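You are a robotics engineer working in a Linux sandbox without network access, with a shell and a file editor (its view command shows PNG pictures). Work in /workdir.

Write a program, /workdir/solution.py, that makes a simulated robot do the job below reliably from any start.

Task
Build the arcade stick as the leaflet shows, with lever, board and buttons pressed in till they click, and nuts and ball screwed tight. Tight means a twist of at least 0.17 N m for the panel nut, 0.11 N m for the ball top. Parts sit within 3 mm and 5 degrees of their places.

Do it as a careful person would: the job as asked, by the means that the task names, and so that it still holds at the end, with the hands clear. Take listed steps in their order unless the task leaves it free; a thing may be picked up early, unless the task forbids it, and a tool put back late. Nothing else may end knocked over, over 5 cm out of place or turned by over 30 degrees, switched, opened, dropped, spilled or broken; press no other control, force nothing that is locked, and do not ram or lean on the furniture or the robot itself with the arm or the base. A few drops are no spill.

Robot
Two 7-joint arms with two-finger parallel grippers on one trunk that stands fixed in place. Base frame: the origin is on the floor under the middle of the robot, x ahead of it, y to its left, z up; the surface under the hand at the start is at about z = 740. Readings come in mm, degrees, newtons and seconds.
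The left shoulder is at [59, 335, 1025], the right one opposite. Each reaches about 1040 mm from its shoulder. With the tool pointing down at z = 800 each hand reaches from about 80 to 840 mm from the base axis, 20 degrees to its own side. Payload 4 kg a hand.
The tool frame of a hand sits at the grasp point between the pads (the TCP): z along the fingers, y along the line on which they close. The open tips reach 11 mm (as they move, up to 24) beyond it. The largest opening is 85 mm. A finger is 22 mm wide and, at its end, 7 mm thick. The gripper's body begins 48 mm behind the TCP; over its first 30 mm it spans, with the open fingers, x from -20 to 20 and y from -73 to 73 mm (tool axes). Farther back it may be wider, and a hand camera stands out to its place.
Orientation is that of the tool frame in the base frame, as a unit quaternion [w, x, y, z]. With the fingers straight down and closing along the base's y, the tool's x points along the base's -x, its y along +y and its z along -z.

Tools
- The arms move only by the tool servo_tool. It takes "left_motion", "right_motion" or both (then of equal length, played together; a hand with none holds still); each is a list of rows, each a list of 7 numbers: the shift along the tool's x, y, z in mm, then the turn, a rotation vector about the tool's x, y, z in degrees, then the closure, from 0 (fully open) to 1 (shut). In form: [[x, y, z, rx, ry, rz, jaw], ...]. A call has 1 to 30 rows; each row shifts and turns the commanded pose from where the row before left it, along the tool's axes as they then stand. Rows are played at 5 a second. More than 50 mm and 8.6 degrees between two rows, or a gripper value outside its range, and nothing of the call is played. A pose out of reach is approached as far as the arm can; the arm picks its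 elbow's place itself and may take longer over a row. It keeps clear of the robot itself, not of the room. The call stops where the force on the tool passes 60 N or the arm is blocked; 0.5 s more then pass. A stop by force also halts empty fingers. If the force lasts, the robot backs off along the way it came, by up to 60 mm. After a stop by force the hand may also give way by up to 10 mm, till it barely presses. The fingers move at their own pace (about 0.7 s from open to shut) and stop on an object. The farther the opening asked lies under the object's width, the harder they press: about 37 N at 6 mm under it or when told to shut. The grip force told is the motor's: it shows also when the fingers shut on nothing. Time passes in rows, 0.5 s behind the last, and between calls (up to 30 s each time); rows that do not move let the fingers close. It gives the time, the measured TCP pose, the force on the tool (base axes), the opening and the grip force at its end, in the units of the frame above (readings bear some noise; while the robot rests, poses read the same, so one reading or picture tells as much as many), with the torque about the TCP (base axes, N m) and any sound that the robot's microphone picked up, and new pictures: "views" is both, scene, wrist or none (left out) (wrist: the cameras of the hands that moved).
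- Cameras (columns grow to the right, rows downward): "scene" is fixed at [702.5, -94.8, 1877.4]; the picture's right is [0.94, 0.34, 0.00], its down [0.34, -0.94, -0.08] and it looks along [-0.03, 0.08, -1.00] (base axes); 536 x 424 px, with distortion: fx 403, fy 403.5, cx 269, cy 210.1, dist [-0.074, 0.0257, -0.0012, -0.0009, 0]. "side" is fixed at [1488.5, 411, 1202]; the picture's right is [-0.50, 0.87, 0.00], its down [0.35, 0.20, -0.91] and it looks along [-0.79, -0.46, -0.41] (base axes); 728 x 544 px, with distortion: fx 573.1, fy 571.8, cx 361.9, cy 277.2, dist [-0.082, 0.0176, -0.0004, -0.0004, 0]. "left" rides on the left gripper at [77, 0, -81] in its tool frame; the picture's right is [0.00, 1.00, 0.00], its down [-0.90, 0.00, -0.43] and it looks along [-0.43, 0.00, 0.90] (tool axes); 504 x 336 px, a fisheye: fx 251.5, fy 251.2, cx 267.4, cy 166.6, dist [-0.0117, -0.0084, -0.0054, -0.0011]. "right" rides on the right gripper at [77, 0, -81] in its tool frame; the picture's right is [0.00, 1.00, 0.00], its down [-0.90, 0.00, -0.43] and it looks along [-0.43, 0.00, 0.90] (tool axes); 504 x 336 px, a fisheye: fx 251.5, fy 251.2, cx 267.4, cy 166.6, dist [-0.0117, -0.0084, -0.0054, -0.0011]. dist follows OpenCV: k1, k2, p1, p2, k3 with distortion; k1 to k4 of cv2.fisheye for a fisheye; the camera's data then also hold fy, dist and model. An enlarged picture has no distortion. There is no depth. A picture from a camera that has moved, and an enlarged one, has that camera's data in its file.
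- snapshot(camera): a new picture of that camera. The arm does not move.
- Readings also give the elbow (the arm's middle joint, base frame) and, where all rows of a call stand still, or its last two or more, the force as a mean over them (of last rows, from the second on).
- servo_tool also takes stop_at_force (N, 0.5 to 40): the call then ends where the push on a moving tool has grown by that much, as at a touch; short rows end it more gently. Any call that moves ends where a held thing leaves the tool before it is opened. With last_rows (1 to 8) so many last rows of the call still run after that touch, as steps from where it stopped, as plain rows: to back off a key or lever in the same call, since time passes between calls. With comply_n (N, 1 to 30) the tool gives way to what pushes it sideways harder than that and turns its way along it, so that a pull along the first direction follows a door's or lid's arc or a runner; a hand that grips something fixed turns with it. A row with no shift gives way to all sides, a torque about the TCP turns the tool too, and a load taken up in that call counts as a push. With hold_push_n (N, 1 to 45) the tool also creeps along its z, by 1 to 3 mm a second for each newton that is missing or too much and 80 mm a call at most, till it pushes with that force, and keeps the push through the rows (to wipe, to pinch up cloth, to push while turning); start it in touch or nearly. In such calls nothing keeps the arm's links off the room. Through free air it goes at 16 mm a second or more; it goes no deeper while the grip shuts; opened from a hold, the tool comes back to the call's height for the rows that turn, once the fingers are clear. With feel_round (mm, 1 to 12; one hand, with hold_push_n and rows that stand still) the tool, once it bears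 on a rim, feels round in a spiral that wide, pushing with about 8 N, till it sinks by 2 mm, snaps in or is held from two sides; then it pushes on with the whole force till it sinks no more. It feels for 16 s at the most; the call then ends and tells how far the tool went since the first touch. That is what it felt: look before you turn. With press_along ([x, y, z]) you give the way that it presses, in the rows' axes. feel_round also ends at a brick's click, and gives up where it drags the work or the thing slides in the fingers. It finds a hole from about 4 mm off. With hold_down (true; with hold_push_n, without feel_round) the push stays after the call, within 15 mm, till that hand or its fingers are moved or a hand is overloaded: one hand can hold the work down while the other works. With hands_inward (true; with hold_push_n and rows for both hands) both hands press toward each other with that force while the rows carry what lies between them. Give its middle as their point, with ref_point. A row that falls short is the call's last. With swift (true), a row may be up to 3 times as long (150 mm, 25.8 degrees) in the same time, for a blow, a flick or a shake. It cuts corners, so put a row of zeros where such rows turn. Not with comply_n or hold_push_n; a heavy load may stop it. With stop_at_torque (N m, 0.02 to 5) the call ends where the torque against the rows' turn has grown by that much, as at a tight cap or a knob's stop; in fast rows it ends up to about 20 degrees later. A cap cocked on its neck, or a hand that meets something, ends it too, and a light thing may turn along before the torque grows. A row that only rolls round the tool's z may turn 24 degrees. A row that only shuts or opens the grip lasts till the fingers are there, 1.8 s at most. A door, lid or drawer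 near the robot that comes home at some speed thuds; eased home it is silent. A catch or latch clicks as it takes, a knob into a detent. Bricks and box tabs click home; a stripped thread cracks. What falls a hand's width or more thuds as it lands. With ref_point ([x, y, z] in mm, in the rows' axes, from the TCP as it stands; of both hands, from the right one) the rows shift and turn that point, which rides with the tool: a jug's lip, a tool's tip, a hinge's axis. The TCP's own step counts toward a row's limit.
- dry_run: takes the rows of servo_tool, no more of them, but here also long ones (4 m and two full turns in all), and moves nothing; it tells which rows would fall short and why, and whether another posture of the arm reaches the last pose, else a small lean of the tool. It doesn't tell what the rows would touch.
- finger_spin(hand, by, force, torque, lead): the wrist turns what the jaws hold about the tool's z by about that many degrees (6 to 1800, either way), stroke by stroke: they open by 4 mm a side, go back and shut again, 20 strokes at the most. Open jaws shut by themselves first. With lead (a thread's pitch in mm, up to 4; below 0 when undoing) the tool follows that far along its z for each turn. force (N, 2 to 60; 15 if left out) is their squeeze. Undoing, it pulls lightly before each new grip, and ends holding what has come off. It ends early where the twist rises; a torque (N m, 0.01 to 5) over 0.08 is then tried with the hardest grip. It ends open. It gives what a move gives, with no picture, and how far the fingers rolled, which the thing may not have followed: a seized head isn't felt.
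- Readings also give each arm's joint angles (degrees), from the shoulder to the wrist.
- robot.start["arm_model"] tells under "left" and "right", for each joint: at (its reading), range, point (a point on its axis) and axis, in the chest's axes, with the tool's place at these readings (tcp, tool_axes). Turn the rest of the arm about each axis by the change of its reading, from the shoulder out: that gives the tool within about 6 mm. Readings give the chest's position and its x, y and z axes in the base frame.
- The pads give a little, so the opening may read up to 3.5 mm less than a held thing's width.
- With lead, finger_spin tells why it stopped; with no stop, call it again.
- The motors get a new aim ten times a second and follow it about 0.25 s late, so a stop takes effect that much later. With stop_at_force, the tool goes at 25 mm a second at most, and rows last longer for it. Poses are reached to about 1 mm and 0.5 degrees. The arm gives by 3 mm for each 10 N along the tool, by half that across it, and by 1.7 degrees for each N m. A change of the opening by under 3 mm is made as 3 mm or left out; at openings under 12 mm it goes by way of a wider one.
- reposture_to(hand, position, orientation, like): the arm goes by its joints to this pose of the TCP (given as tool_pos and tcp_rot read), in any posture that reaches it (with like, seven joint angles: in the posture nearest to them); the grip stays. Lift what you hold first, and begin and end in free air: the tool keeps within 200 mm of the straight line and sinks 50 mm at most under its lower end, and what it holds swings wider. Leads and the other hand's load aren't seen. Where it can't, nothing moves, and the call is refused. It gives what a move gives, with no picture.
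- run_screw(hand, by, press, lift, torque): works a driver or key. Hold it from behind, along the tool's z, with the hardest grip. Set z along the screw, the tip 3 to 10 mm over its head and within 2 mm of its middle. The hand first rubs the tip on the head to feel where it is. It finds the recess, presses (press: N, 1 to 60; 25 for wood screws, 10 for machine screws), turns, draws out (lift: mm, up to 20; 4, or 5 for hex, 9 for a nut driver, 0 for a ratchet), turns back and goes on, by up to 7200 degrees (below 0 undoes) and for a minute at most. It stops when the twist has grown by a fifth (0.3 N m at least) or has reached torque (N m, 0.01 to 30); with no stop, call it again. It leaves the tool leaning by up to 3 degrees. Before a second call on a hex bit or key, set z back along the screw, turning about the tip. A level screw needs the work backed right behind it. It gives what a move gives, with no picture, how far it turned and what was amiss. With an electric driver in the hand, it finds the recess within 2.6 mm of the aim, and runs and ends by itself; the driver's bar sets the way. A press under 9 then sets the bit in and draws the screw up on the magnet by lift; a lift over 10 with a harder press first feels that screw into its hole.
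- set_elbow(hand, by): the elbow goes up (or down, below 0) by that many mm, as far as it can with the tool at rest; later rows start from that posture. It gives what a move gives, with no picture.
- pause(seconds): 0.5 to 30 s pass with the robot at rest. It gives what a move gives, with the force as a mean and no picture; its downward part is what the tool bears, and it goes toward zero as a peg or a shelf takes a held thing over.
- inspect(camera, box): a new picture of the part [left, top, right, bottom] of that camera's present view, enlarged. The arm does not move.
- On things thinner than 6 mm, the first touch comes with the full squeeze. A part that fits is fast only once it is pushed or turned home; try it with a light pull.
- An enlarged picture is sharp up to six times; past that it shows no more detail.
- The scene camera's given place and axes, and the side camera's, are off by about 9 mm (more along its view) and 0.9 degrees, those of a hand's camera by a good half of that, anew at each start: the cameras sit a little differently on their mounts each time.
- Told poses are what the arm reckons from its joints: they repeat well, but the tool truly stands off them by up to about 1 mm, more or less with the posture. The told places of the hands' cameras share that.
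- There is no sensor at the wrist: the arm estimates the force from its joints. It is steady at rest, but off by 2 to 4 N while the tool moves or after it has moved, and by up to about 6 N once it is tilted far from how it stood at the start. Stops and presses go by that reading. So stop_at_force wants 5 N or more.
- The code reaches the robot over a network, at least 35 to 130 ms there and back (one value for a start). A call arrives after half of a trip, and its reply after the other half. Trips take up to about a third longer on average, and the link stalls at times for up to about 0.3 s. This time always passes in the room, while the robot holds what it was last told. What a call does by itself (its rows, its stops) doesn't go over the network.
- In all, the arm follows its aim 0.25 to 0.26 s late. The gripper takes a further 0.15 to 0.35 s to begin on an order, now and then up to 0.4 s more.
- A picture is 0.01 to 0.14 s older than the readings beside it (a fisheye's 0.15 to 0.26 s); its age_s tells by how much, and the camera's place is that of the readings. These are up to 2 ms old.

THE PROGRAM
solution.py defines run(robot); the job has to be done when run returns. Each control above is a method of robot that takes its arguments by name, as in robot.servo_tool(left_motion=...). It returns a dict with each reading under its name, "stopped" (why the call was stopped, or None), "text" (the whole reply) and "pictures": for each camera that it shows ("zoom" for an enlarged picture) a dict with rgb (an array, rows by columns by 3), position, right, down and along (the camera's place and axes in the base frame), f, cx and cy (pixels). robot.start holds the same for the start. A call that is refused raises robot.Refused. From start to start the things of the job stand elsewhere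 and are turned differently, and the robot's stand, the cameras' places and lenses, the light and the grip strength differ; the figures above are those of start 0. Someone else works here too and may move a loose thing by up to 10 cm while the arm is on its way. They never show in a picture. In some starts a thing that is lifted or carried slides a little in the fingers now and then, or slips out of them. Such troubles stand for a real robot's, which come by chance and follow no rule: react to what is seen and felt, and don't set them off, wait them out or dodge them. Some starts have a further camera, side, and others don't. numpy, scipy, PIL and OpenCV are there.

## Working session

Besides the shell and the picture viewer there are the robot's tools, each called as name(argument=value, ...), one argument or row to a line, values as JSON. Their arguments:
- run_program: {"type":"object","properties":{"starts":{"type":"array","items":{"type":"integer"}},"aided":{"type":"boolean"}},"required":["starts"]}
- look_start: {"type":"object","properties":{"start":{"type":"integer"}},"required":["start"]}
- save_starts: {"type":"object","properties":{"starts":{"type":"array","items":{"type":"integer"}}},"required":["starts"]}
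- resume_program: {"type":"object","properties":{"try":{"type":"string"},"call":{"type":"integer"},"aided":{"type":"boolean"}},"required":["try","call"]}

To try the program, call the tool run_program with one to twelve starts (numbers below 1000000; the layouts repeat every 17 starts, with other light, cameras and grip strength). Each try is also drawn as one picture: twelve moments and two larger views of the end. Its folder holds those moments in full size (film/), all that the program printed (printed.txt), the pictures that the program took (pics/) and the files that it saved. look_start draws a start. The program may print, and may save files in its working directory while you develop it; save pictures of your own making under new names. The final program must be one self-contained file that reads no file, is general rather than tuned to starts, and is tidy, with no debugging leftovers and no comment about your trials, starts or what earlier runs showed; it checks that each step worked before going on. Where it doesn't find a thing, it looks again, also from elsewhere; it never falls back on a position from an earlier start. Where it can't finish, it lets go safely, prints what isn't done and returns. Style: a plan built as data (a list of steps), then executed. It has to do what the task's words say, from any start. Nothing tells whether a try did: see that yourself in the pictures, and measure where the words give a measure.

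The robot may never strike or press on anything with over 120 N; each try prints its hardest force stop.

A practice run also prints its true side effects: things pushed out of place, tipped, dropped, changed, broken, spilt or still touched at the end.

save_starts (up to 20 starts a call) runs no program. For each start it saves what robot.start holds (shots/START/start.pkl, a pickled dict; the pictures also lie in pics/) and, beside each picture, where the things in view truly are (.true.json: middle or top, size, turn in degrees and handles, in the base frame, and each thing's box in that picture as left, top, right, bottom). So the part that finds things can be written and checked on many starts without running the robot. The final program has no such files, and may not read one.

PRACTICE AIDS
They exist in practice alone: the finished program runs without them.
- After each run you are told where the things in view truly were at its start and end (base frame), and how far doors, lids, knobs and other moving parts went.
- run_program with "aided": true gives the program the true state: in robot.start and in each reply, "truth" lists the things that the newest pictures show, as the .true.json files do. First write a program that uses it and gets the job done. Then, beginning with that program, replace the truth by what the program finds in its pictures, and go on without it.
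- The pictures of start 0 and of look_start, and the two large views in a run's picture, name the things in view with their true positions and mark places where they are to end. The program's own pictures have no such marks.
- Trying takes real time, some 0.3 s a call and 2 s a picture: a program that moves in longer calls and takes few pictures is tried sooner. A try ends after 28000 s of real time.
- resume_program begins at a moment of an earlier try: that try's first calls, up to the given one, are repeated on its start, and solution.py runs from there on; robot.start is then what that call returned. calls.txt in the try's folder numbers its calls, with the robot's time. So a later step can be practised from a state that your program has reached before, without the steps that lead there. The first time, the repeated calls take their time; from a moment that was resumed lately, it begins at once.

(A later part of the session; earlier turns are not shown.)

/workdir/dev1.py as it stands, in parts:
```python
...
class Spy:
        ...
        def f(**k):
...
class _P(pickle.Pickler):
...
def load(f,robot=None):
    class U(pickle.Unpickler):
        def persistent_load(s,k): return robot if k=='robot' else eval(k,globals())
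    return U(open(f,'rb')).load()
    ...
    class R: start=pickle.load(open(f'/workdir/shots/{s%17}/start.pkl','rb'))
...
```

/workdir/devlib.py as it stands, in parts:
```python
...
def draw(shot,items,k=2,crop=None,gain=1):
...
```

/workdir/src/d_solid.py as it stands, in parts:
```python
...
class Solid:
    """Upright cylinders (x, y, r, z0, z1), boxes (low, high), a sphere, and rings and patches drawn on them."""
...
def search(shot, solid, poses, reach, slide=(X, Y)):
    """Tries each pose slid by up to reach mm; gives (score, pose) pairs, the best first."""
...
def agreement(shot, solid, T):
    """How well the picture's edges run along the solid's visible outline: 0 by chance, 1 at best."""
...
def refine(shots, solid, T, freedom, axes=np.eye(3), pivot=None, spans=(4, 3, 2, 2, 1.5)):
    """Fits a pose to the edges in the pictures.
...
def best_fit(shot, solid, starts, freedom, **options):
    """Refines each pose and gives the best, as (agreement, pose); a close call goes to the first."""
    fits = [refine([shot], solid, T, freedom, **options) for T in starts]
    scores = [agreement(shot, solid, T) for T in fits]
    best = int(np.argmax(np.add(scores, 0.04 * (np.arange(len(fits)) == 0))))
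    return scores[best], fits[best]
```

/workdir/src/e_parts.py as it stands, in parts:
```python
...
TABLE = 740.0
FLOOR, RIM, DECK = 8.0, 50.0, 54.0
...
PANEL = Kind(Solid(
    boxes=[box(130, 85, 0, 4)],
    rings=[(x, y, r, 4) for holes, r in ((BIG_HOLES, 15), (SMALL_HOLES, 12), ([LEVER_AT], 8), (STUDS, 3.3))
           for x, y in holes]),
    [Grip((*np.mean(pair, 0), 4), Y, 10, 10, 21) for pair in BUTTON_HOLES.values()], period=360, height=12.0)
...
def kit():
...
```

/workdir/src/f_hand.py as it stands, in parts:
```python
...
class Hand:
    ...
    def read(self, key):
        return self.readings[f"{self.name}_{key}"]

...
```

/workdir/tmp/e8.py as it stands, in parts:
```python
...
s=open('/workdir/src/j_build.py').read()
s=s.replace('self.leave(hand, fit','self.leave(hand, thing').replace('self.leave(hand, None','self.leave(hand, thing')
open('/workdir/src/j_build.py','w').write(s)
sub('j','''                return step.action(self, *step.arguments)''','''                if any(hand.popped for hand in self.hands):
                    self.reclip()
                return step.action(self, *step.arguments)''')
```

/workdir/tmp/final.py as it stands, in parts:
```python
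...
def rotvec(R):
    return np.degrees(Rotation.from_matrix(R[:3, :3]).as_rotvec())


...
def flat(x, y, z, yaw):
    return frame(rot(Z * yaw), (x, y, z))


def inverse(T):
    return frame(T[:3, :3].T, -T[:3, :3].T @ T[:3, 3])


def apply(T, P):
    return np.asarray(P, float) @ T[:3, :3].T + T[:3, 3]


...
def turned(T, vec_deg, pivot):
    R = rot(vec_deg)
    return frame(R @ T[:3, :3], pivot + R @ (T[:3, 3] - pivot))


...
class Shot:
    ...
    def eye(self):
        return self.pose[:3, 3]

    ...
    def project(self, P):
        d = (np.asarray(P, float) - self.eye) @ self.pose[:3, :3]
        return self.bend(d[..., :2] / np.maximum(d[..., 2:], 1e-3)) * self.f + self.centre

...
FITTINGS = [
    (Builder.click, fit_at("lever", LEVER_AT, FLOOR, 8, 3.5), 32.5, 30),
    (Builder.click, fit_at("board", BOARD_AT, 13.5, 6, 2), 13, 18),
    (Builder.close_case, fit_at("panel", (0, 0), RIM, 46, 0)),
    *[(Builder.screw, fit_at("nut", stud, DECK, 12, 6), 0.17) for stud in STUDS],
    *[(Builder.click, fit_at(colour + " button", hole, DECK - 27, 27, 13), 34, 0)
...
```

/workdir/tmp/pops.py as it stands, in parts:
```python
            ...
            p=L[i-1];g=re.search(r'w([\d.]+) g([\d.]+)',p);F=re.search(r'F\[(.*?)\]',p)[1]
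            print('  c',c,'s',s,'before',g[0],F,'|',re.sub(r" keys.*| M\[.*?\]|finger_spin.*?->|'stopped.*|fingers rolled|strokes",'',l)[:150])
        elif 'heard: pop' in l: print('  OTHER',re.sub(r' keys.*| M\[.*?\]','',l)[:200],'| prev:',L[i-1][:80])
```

```bash
cd /workdir && grep -n '^1160 ' runs/054_start115/log.txt | cut -c150-700; for d in runs/053_* runs/054_start1{08,09,13,14,15}; do echo == $d; grep 'finger_spin by=55' $d/log.txt | sed -E 's/.*F(\[[^]]*\]).* (w[0-9.]+) (g[0-9.]+) (STOP)?(.{0,26}).*keys(.*)/\2 \5 \6/' | sed -E "s/'//g; s/fingers rolled/r/g; s/strokes: [0-9.]+//; s/\[[^{]*\{/{/" | tr '\n' ';' | cut -c1-1900; echo; done
```

```text
s come off its thread and is still held ['heard: pop', 'fingers rolled: 28.0', 'strokes: 1', 'stopped: it has come off its thread and is still held'] keys{'heard': 'pop', 'fingers rolled': 28.0, 'strokes': 1}
== runs/053_start104
w51.2  {r: 55.0, };w51.2  {r: 55.0, };w33.9  it has come off its threa {heard: pop, r: 38.0, };w50.7  {r: 55.0, };w50.4  {r: 55.0, };w50.7  {r: 55.0, };w51.2  {r: 55.0, };w51.2  {r: 55.0, };w50.4  the twist at the wrist ro {r: 2.0, };

== runs/053_start105
w50.5  {r: 55.0, };w50.0  {r: 55.0, };w50.8  {r: 55.0, };w50.5  {r: 55.0, };w50.5  {r: 55.0, };w50.5  {r: 55.0, };w51.3  the twist at the wrist ro {r: 2.0, };

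== runs/053_start106
w50.8  {r: 55.0, };w51.3  {r: 55.0, };w50.0  {r: 55.0, };w50.8  {r: 55.0, };w50.8  {r: 55.0, };w50.8  {r: 55.0, };w50.8  the twist at the wrist ro {r: 37.0, };

== runs/053_start107
w49.9  {r: 55.0, };w49.1  {r: 55.0, };w50.7  {r: 55.0, };w50.4  {r: 55.0, };w49.9  {r: 55.0, };w50.4  {r: 55.0, };w50.7  the twist at the wrist ro {r: 10.0, };

== runs/054_start108
w50.4  {r: 55.0, };w48.9  {r: 55.0, };w50.7  {r: 55.0, };w50.7  {r: 55.0, };w50.7  {r: 55.0, };w50.4  {r: 55.0, };w48.9  {r: 55.0, };w48.9  {r: 55.0, };w49.1  {r: 55.0, };w50.7  {r: 55.0, };w50.4  {r: 55.0, };w49.1  {r: 55.0, };w49.1  {r: 55.0, };w50.4  the twist at the wrist ro {r: 2.0, };

== runs/054_start109
w50.4  {r: 55.0, };w50.4  {r: 55.0, };w51.3  {r: 55.0, };w51.3  {r: 55.0, };w50.8  {r: 55.0, };w50.4  the twist at the wrist ro {r: 2.0, };

== runs/054_start113
w49.1  {r: 55.0, };w50.8  {r: 55.0, };w50.4  {r: 55.0, };w50.8  {r: 55.0, };w50.8  {r: 55.0, };w50.8  {r: 55.0, };w50.8  {r: 55.0, };w50.4  {r: 55.0, };w50.0  the twist at the wrist ro {r: 25.0, };

== runs/054_start114
w50.4  {r: 55.0, };w50.4  {r: 55.0, };w50.4  {r: 55.0, };w50.4  {r: 55.0, };w49.9  the twist at the wrist ro {r: 29.0, };

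== runs/054_start115
w33.9  it has come off its threa {heard: pop, r: 28.0, };w49.9  {r: 55.0, };w50.4  {r: 55.0, };w34.7  it has come off its threa {heard: pop, r: 38.0, };w50.4  {r: 55.0, };w33.6  it has come off its threa {heard: pop, r: 37.0, };w50.4  {r: 55.0, };w49.9  {heard: pop, r: 55.0, };w49.3  {r: 55.0, };w49.9  {r: 55.0, };w51.2  {r: 55.0, };w50.4  {r: 55.0, };w34.4  it has come off its threa {heard: pop, r: 38.0, };w49.3  {r: 55.0, };w50.4  {r: 55.0, };w51.2  {r: 55.0, };w34.4  it has come off its threa {heard: pop, r: 19.0, };w50.4  {r: 55.0, };w49.3  {r: 55.0, };w50.9  {r: 55.0, };w49.9  {heard: pop, r: 55.0, };w49.9  {r: 55.0, };w50.4  {r: 55.0, };w34.7  it has come off its threa {heard: pop, r: 55.0, };
```

```bash
cd /workdir && export OMP_NUM_THREADS=1 OPENBLAS_NUM_THREADS=1; cat > tmp/bfit.py <<'E'
exec(open('/workdir/dev1.py').read())
import multiprocessing as mp
S=[]
for d in sorted(glob.glob('runs/05[034]_*')):
    k=0
    for l in open(d+'/log.txt'):
        m=re.match(r'## (locate|load) (red|green|blue|yellow) button (\S+) .* (v\d+)',l)
        if m and float(m[3])>.75:
            k+=1
            if k%5: continue
            shot,items=load(f'{d}/{m[4]}.pkl');T=items[0][1]
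            if T[2,2]>.99: S.append((m[1],shot,T))
print(len(S))
def model(p):
    r,z0,fl,f0,f1,pl,p0,p1=p
    return Solid([(0,0,r,z0,f0),(0,0,fl,f0,f1),(0,0,pl,p0,p1),(0,0,r-2,0,z0-.1)])
def ev(p):
    so=model(p);o=[]
    for k,shot,T in S:
        U=refine([shot],so,T,[8,8,8,0,0,0],spans=(3,2,1.5));o.append((agreement(shot,so,U),U[2,3]-T[2,3],k=='load'))
    o=np.array(o);return o[:,0].mean(),np.median(o[o[:,2]==0,1]),np.median(o[o[:,2]==1,1])
p=np.array([14.85,2.7,17,27,29.7,12.7,30.7,34.])
with mp.get_context('fork').Pool(2) as pool:
    best=ev(p);print(best)
    for it in range(2):
        for i,st in ((0,.2),(1,.6),(4,.4),(5,.25),(6,.5),(7,.5)):
            C=[p+np.eye(8)[i]*st*k for k in(-2,-1,1,2)];R=pool.map(ev,C);j=int(np.argmax([r[0] for r in R]))
            print(i,np.round([r[0]-best[0] for r in R],3).tolist())
            if R[j][0]>best[0]+.001: p,best=C[j],R[j];print(p,best,flush=True)
E
time python3 tmp/bfit.py
```

```text
47
(np.float64(0.8685989816680804), np.float64(-0.28212464532509784), np.float64(0.023095595963695814))
0 [-0.011, -0.002, -0.001, -0.01]
1 [-0.008, -0.001, -0.001, -0.003]
4 [-0.006, -0.0, -0.004, -0.025]
5 [-0.01, -0.004, -0.002, -0.008]
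6 [-0.006, -0.003, 0.001, 0.002]
[14.85  2.7  17.   27.   29.7  12.7  31.7  34.  ] (np.float64(0.870691754598091), np.float64(-0.30432717548012533), np.float64(-0.04866347685913297))
7 [-0.007, -0.002, -0.003, -0.011]
0 [-0.012, -0.002, -0.002, -0.012]
1 [-0.01, -0.002, -0.0, -0.005]
4 [-0.008, -0.002, -0.002, -0.016]
5 [-0.016, -0.007, 0.001, -0.005]
6 [-0.002, -0.001, -0.003, -0.006]
7 [-0.007, -0.002, -0.003, -0.011]
real	0m10.839s
user	0m19.711s
sys	0m0.433s
```

```bash
cd /workdir && export OMP_NUM_THREADS=1 OPENBLAS_NUM_THREADS=1; cat > tmp/rebias.py <<'E'
exec(open('/workdir/dev1.py').read())
import multiprocessing as mp
D=float(sys.argv[2])
def one(d):
    R=[];L=[l[3:] for l in open(d+'/log.txt').read().splitlines() if l.startswith('## ')]+['end']
    for i,l in enumerate(L):
        m=re.match(r'load (\D+) (\S+) (\S+) \[(.*?)\] \[(.*?)\] (v\d+)',l)
        if not m or not L[i+1].startswith(('down','tap')) or not L[i-1].startswith('seat'): continue
        j=i+1
        while L[j+1].startswith(('down','felt','tap')): j+=1
        if L[j+1].startswith('TROUBLE'): continue
        off=np.r_[np.array(re.findall(r'\[(.*?)\]',L[j])[1 if L[j].startswith('tap') else 0].split(),float)[:2],0]
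        sh,it=load(f'{d}/{m[6]}.pkl');H=sh.blockers[0][1];name=m[1].split()[-1]
        kind=[t.kind for t in kit() if t.name==m[1]][0]
        ss,si=load(f'{d}/{L[i-1].split()[-1]}.pkl');C=si[0][1]
        fit=min([f for _,f,*_ in FITTINGS if f.part==m[1]],key=lambda f:np.linalg.norm(ss.project((C@f.seat)[:3,3])-ss.size/2))
        P=apply(C,fit.seat[:3,3]);P[2]=C[2,3]+(15 if name in('lever','board') else DECK)
        ray=P-ss.eye;ds=ray*(TABLE+D-C[2,3])/ray[2]
        g=apply(it[0][1],kind.grips[0].point);ray=g-sh.eye
        up={'button':0,'ball':D-2.3}.get(name,D);sunk=float(m[3])
        dl=ray*(up+(sunk if abs(sunk)>=2.5 else 0))/ray[2]
        n=off+dl-ds
        R.append((name,[j-i>1,off@H[:3,0],(off+dl)@H[:3,0],n@H[:3,0],n@H[:3,1],n@C[:3,0]*np.sign(fit.seat[0,3]),n@C[:3,1]]))
    return R
R={}
with mp.get_context('fork').Pool(2) as p:
    for r in p.map(one,sorted(glob.glob(sys.argv[1]))):
        for k,v in r: R.setdefault(k,[]).append(v)
print('toolx old, loadfix, both | tooly | case x outward, case y')
for k,v in R.items():
    v=np.array(v);s=v[v[:,0]>0] if k!='ball' else v
    print(k,len(v),len(s),s[:,1:].mean(0),'sd',s[:,1:].std(0))
E
python3 tmp/rebias.py 'runs/05[034]_*' 1.4; grep -B3 -A3 'felt 5.79' runs/054_start108/log.txt | cut -c1-420
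```

```text
toolx old, loadfix, both | tooly | case x outward, case y
lever 17 10 [-1.15  0.8   0.73  1.08  0.23  1.44] sd [0.85 1.9  1.88 3.08 2.   2.94]
board 16 10 [-2.17 -1.46 -1.6   0.92 -0.46 -0.02] sd [1.64 1.88 1.85 3.07 2.38 3.21]
nut 30 27 [-3.65 -2.58 -2.04 -0.45 -0.32  0.04] sd [0.85 0.84 0.76 0.77 1.27 1.96]
button 147 27 [-1.91 -1.91 -1.31  0.14  0.36  0.65] sd [1.65 1.65 1.66 1.45 1.38 2.02]
sleeve 13 13 [-1.97 -0.88 -0.45 -0.48  0.03  0.38] sd [0.75 0.75 0.7  0.63 0.87 0.65]
cover 13 13 [-1.9  -0.83 -0.36 -0.64  0.04  0.02] sd [1.1  1.11 1.09 1.43 1.26 1.48]
ball 27 27 [ 0.02 -0.69 -0.16 -0.09  0.03 -0.09] sd [0.36 0.34 0.32 0.32 0.32 0.36]
334 t668.7 servo_tool left=6r[-0.2,0.0,12.4,0.0,0.0,0.0]j1.00 stop_at_force=7 -> l [443.4,-7.5,833.4] F[0.9,-0.2,1.1] M[-0.03,0.04,0.0] w23.1 g46.0 STOP stopped in row 6 (left hand): the force on the tool changed by as much as was asked; the commanded pose now lies on the row's line, as far along as the tool got ["stopped in row 6 (left hand): the force on the tool changed by as much as was asked; the commanded pose 
## down 12.19 [ 0.18 -0.11]
335 t674.6 servo_tool left=10r[0.0,0.0,0.0,0.0,0.0,0.0]j1.00 hold_push_n=9 feel_round=4 press_along=[-0.0, -0.0, 1.0] -> l [442.5,-3.4,827.0] F[1.3,-1.4,1.2] M[0.13,0.29,-0.25] w23.1 g45.9 STOP stopped in row 10 (left hand): it sank and bears again, or is held from two sides; the commanded pose is now the measured one ['the left tool went since the first touch: [-1.1, 4.2, -6.2]', 'stopped in row 10 (left hand): it s
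## felt 5.79 [-0.72 3.99]
336 t737.1 finger_spin by=1080 lead=1.0 torque=0.4 -> l [443.0,-4.7,824.1] F[1.7,1.2,0.4] M[-0.1,0.14,0.04] w35.1 g0.0  ['fingers rolled: 900.0', 'strokes: 6'] keys{'fingers rolled': 900.0, 'strokes': 6}
## spun 900.00  []
337 t738.3 servo_tool left=1r[0.0,0.0,0.0,0.0,0.0,0.0]j0.53 -> l [443.0,-4.7,824.1] F[1.6,1.4,0.5] M[-0.12,0.12,0.04] w40.0 g0.0  
```

```bash
cd /workdir && cat runs/05*/log.txt | grep -o "'heard': '[^']*'" | sort | uniq -c; n=$(grep -n '## took panel' runs/054_start112/log.txt | head -1 | cut -d: -f1); sed -n "$((n-8)),$((n+34))p" runs/054_start112/log.txt | sed -E 's/stopped in row [0-9]+ \((left|right) hand\): //g; s/\["the force.*//' | cut -c1-330; for d in runs/05[034]_*; do echo $d $(grep '^##' $d/log.txt | grep -A4 'load panel' | grep 'load panel\|down\|felt\|locate case' | sed 's/## //; s/ v[0-9]*$//' | tr '\n' '|'); done | cut -c10-260
```

```text
     40 'heard': 'pop'
    219 'heard': 'snap'
      2 'heard': 'thud'
309 t648.5 servo_tool left=1r[0.0,0.0,0.0,0.0,0.0,0.0]j0.00 -> l [869.1,23.4,870.9] F[-1.1,1.6,0.0] M[-0.04,-0.01,0.01] w85.1 g0.1  
310 t649.2 servo_tool left=1r[0.0,0.0,0.0,0.0,0.0,0.0]j0.00 -> l [869.1,23.4,870.9] F[-1.0,1.5,0.1] M[-0.02,0.01,0.02] w85.1 g0.0  
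311 tNone snapshot camera=left pic72
## locate panel 0.93 [-5.14 2.8  3.13] 0.74 v024
312 t651.3 servo_tool left=1r[0.0,0.0,0.0,0.0,0.0,0.0]j0.64 -> l [868.9,23.8,871.0] F[-1.2,1.8,0.1] M[-0.04,-0.01,0.0] w30.8 g0.0  
313 t652.6 servo_tool left=4r[-54.0,-2.0,52.3,0.5,0.0,-0.5]j0.64 -> l [863.4,24.5,796.3] F[-0.7,1.2,1.3] M[0.05,0.19,0.01] w30.8 g0.0  
314 t654.4 servo_tool left=6r[-16.7,-0.0,18.6,0.0,0.0,0.0]j0.64 stop_at_force=12 -> l [863.4,25.2,771.5] F[-0.7,2.1,1.2] M[-0.05,0.11,-0.1] w30.8 g0.1  
315 t655.7 servo_tool left=1r[0.0,0.0,0.0,0.0,0.0,0.0]j1.00 -> l [863.3,25.1,771.3] F[-0.7,1.1,1.1] M[-0.09,0.09,0.0] w9.7 g37.3  
## took panel 9.70 10
316 t658.9 servo_tool left=9r[66.9,0.0,-74.3,0.0,0.0,0.0]j1.00 -> l [862.6,24.9,871.0] F[-2.2,2.0,-1.3] M[-0.12,0.1,-0.02] w9.7 g38.0  
317 t661.4 reposture_to position=[636.1, -58.9, 880.6] -> l [636.0,-59.3,881.4] F[-0.6,0.9,-0.2] M[0.11,0.38,0.08] w9.7 g38.0 q[52,49,7,76,45,43,-90] dq1.1  
318 t664.0 reposture_to position=[432.0, 3.5, 900.3] -> l [432.0,2.9,901.5] F[-1.1,0.6,-1.1] M[0.11,0.3,0.04] w9.7 g38.0 q[73,32,11,111,56,44,-123] dq0.4  
319 t664.7 servo_tool left=1r[0.0,0.0,0.0,0.0,0.0,0.0]j1.00 -> l [431.9,3.0,900.5] F[-1.2,1.4,-1.7] M[0.07,0.18,-0.1] w9.7 g37.2  
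320 tNone snapshot camera=left pic73
## load panel 0.91 -0.03 [ 1.42 -1.42 -0.69] [-0.66 -0.7 -0.84] v025
321 t665.7 servo_tool left=1r[-11.7,1.6,11.8,0.7,0.7,0.8]j1.00 -> l [431.5,1.3,884.0] F[-0.8,1.0,-1.0] M[0.01,0.34,0.05] w9.7 g37.5  
322 t666.8 servo_tool left=3r[-16.3,0.4,17.6,0.0,0.0,-0.0]j1.00 -> l [432.1,2.1,860.3] F[-1.1,2.2,-0.7] M[-0.06,0.25,-0.08] w9.7 g38.0  
323 t671.0 servo_tool left=19r[-36.4,0.9,39.3,0.0,0.0,0.0]j1.00 stop_at_force=7 -> l [432.8,0.4,814.7] F[-0.9,1.3,1.6] M[-0.12,0.17,0.19] w9.9 g37.7 STOP the force on the tool changed by as much as was asked; the commanded pose now lies on the row's line, as far along as the tool got 
## down 7.06 [ 1.09 -1.28]
324 t679.1 servo_tool left=10r[0.0,0.0,0.0,0.0,0.0,0.0]j1.00 hold_push_n=9 feel_round=4 press_along=[-0.7, 0.0, 0.7] -> l [436.0,0.2,791.5] F[0.2,0.9,2.5] M[0.16,0.34,0.09] w10.3 g37.7 STOP it sank and bears again, or is held from two sides; the commanded pose is now the measured one ['the left tool went since the first touch: [
## felt -15.43 [ 4.29 -1.48]
325 t680.3 servo_tool left=1r[0.0,0.0,0.0,0.0,0.0,0.0]j0.64 -> l [435.9,0.9,792.1] F[-0.6,4.3,3.1] M[0.01,0.34,-0.06] w30.4 g0.0  
326 t682.8 servo_tool left=6r[51.6,3.5,-47.1,0.0,0.0,0.0]j0.64 -> l [436.0,0.4,860.6] F[-1.3,1.3,0.8] M[-0.03,0.03,-0.02] w30.8 g0.0  
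327 t685.3 reposture_to position=[495.7, 22.0, 859.1] -> l [496.0,22.0,858.7] F[-0.5,0.7,0.2] M[0.03,0.06,0.04] w30.8 g0.0 q[60,43,11,91,33,52,-119] dq1.1  
328 t687.7 reposture_to position=[527.1, -26.9, 893.0] -> l [527.7,-27.4,893.0] F[-0.5,-0.9,1.4] M[0.21,-0.08,0.09] w30.8 g0.1 q[37,45,0,67,0,68,-97] dq0.4  
329 t689.1 servo_tool left=1r[0.0,0.0,0.0,0.0,0.0,0.0]j0.00 -> l [527.7,-27.3,893.1] F[-0.5,-0.9,1.4] M[0.2,-0.1,0.08] w84.7 g0.1  
330 t689.8 servo_tool left=1r[0.0,0.0,0.0,0.0,0.0,0.0]j0.00 -> l [527.7,-27.3,893.0] F[-0.4,-0.9,1.4] M[0.2,-0.09,0.08] w84.7 g0.1  
331 tNone snapshot camera=left pic74
## locate case 0.50 [ 1.9 -3.66 2.03] 0.70 v026
## TROUBLE fit the panel the panel does not lie true on the case 
332 t694.8 servo_tool left=4r[0.0,0.0,-37.0,0.0,0.0,0.0]j0.00 cpu3.5 -> l [527.5,-27.2,930.6] F[-1.4,0.0,0.3] M[-0.09,-0.12,0.05] w84.7 g0.1  
333 t698.0 reposture_to position=[542.3, 404.7, 1038.4] -> l [542.1,404.3,1038.2] F[-0.5,-0.2,-0.5] M[0.02,-0.09,0.08] w84.7 g0.1 q[-8,25,2,76,-1,79,-48] dq2.4  
334 t701.1 reposture_to position=[270.0, 630.0, 1110.0] -> l [269.8,630.1,1110.6] F[-0.5,-0.7,0.5] M[0.11,-0.2,0.17] w84.7 g0.1 q[-54,7,1,87,0,86,0] dq1.9  
335 tNone snapshot camera=scene pic75
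336 tNone inspect camera=scene box=[0, 0, 184, 147] pic76
337 tNone inspect camera=scene box=[0, 138, 184, 285] pic77
338 tNone inspect camera=scene box=[0, 277, 184, 424] pic78
339 tNone inspect camera=scene box=[176, 0, 360, 147] pic79
340 tNone inspect camera=scene box=[176, 138, 360, 285] pic80
341 tNone inspect camera=scene box=[176, 277, 360, 424] pic81
342 tNone inspect camera=scene box=[352, 0, 536, 147] pic82
343 tNone inspect camera=scene box=[352, 138, 536, 285] pic83
344 tNone inspect camera=scene box=[352, 277, 536, 424] pic84
start100 load panel 0.94 -2.26 [ 2.16 -0.47 0.03] [ 0.13 -0.27 0.05]|down 0.58 [-0.1 -0.55]|locate case 0.91 [-0.27 -0.91 2.74] 0.07|
start101
start102 load panel 0.96 -0.95 [ 1.76 -0.42 -0.37] [-0.48 -0.78 -0.83]|down 1.95 [0.99 0.54]|locate case 0.90 [-0.04 0.09 2.6 ] 0.09|
start103 load panel 0.93 -1.44 [ 2.19 -0.24 0.12] [-0.02 -0.09 0.44]|down 1.36 [-0.27 -0.39]|locate case 0.93 [0.36 0.3 2.77] 0.09|
start104 load panel 0.94 -1.92 [ 1.39 -0.66 -0.26] [ 0.05 -0.22 0.11]|down 0.97 [0.09 0.07]|locate case 0.94 [ 0.21 -0.19 2.65] 0.16|
start105 load panel 0.94 -2.17 [ 2.57 -0.76 0.29] [-0.29 -0.34 -0.26]|down 1.79 [0.69 0.17]|locate case 0.88 [-0.35 0.26 3.3 ] 0.14|
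start106 load panel 0.93 -2.08 [ 2.55 -0.58 0.22] [ 0.03 -0.1 0.39]|down 7.89 [ 0.72 -0.58]|felt 0.86 [1.32 0.32]|locate case 0.93 [0.65 0.21 2.97] 0.24|
start107 load panel 0.92 -2.39 [ 2. -1.36 -0.12] [-0.74 -0.28 -0.44]|down 1.22 [0.46 0.02]|locate case 0.90 [ 0.09 -0.28 3.27] 0.04|
start108 load panel 0.91 -2.59 [ 2.78 -0.88 -2.3 ] [-0.33 -0.29 0.12]|down 3.25 [0.56 0.59]|locate case 0.91 [-1.21 -0.78 3.45] 0.06|
start109 load panel 0.89 -1.26 [ 2.11 -0.97 -0.48] [-0.36 -0.41 -0.42]|down 8.53 [ 0.79 -0.05]|felt 1.29 [-1.31 1.65]|locate case 0.87 [-2.67 0.73 3.05] 0.19|
start110 load panel 0.91 -0.99 [ 1.48 -1.18 0.05] [-0.21 0.17 -0.02]|down 7.36 [ 0.32 -0.56]|felt 0.56 [-0.28 1.54]|locate case 0.91 [-0.83 0.77 2.13] 0.01|
start111 load panel 0.94 -2.00 [ 2.06 -0.38 -0.49] [0.08 0.02 0.44]|down 1.49 [-0.2 -0.62]|locate case 0.94 [-0.24 -0.19 2.65] 0.31|
start112 load panel 0.91 -0.03 [ 1.42 -1.42 -0.69] [-0.66 -0.7 -0.84]|down 7.06 [ 1.09 -1.28]|felt -15.43 [ 4.29 -1.48]|locate case 0.50 [ 1.9 -3.66 2.03] 0.70|
start113 load panel 0.92 -0.33 [ 2.07 -0.94 -1.15] [ 0.01 -2.53 0.09]|down 8.03 [ 0.26 -0.58]|felt 1.41 [-2.04 -2.18]|locate case 0.91 [-0.92 -0.44 3.03] 0.37|
start114 load panel 0.89 -2.17 [ 1.09 0.02 -0.75] [ 0.44 -4.04 0.08]|down 1.10 [-0.65 0.17]|locate case 0.93 [-0.03 -0.33 2.71] 0.02|
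start115 load panel 0.92 -1.02 [ 2.5 -1. -0.21] [-0.19 -1.93 0.31]|down 16.12 [ 0.71 -0.22]|felt 1.32 [-0.89 0.28]|locate case 0.89 [-0.67 0.41 3.44] 0.06|
start116 load panel 0.95 -1.27 [ 1.26 -0.96 0.03] [ 0.62 -4.76 0.74]|down 4.62 [0.98 0.3 ]|felt -0.07 [-1.32 -2. ]|locate case 0.92 [-0.87 -0.71 2.18] 0.87|
```

```bash
cd /workdir && export OMP_NUM_THREADS=1 OPENBLAS_NUM_THREADS=1; cat > tmp/ptilt.py <<'E'
exec(open('/workdir/dev1.py').read())
ims=[]
for d in ('054_start112','054_start108','054_start116','054_start115'):
    L=[l for l in open(f'runs/{d}/log.txt') if l.startswith('##')];i=[k for k,l in enumerate(L) if 'load panel' in l][0]
    v=[l for l in L[i:] if 'locate case' in l][0].split()[-1]
    shot,items=load(f'runs/{d}/{v}.pkl');C=items[0][1];t=time.time()
    seat=C@flat(0,0,RIM,0)
    poses=[turned(seat,seat[:3,0]*a,apply(seat,(0,-85,0))) for a in (0,2,4,6.5)]
    s,T=best_fit(shot,PANEL.solid,[T for _,T in search(shot,PANEL.solid,poses,12)],[3,3,3,2,2,2])
    print(d,s,(inverse(seat)@T)[:3,3],rotvec(inverse(seat)@T),T[2,3],time.time()-t)
    if d.endswith('112'): ims=[draw(shot,[],1.5,gain=1.4),draw(shot,[(PANEL.solid,T)],1.5,gain=1.4)]
cv2.imwrite('tmp/p.png',np.hstack(ims))
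E
python3 tmp/ptilt.py
```

```text
054_start112 0.9035604491001245 [-2.09 -1.36 10.11] [7.36 0.11 0.83] 802.1361246999232 0.1047360897064209
054_start108 0.9295595834684167 [-0.15 -0.19  0.22] [ 0.29 -0.03 -0.06] 793.6703595164208 0.09912228584289551
054_start116 0.9458192396231978 [-0.16 -0.11  0.07] [ 0.15 -0.08  0.03] 792.2553386691967 0.09957504272460938
054_start115 0.895088304500814 [-0.    0.02  0.07] [-0.06  0.03  0.02] 793.5169690143475 0.10040879249572754
```

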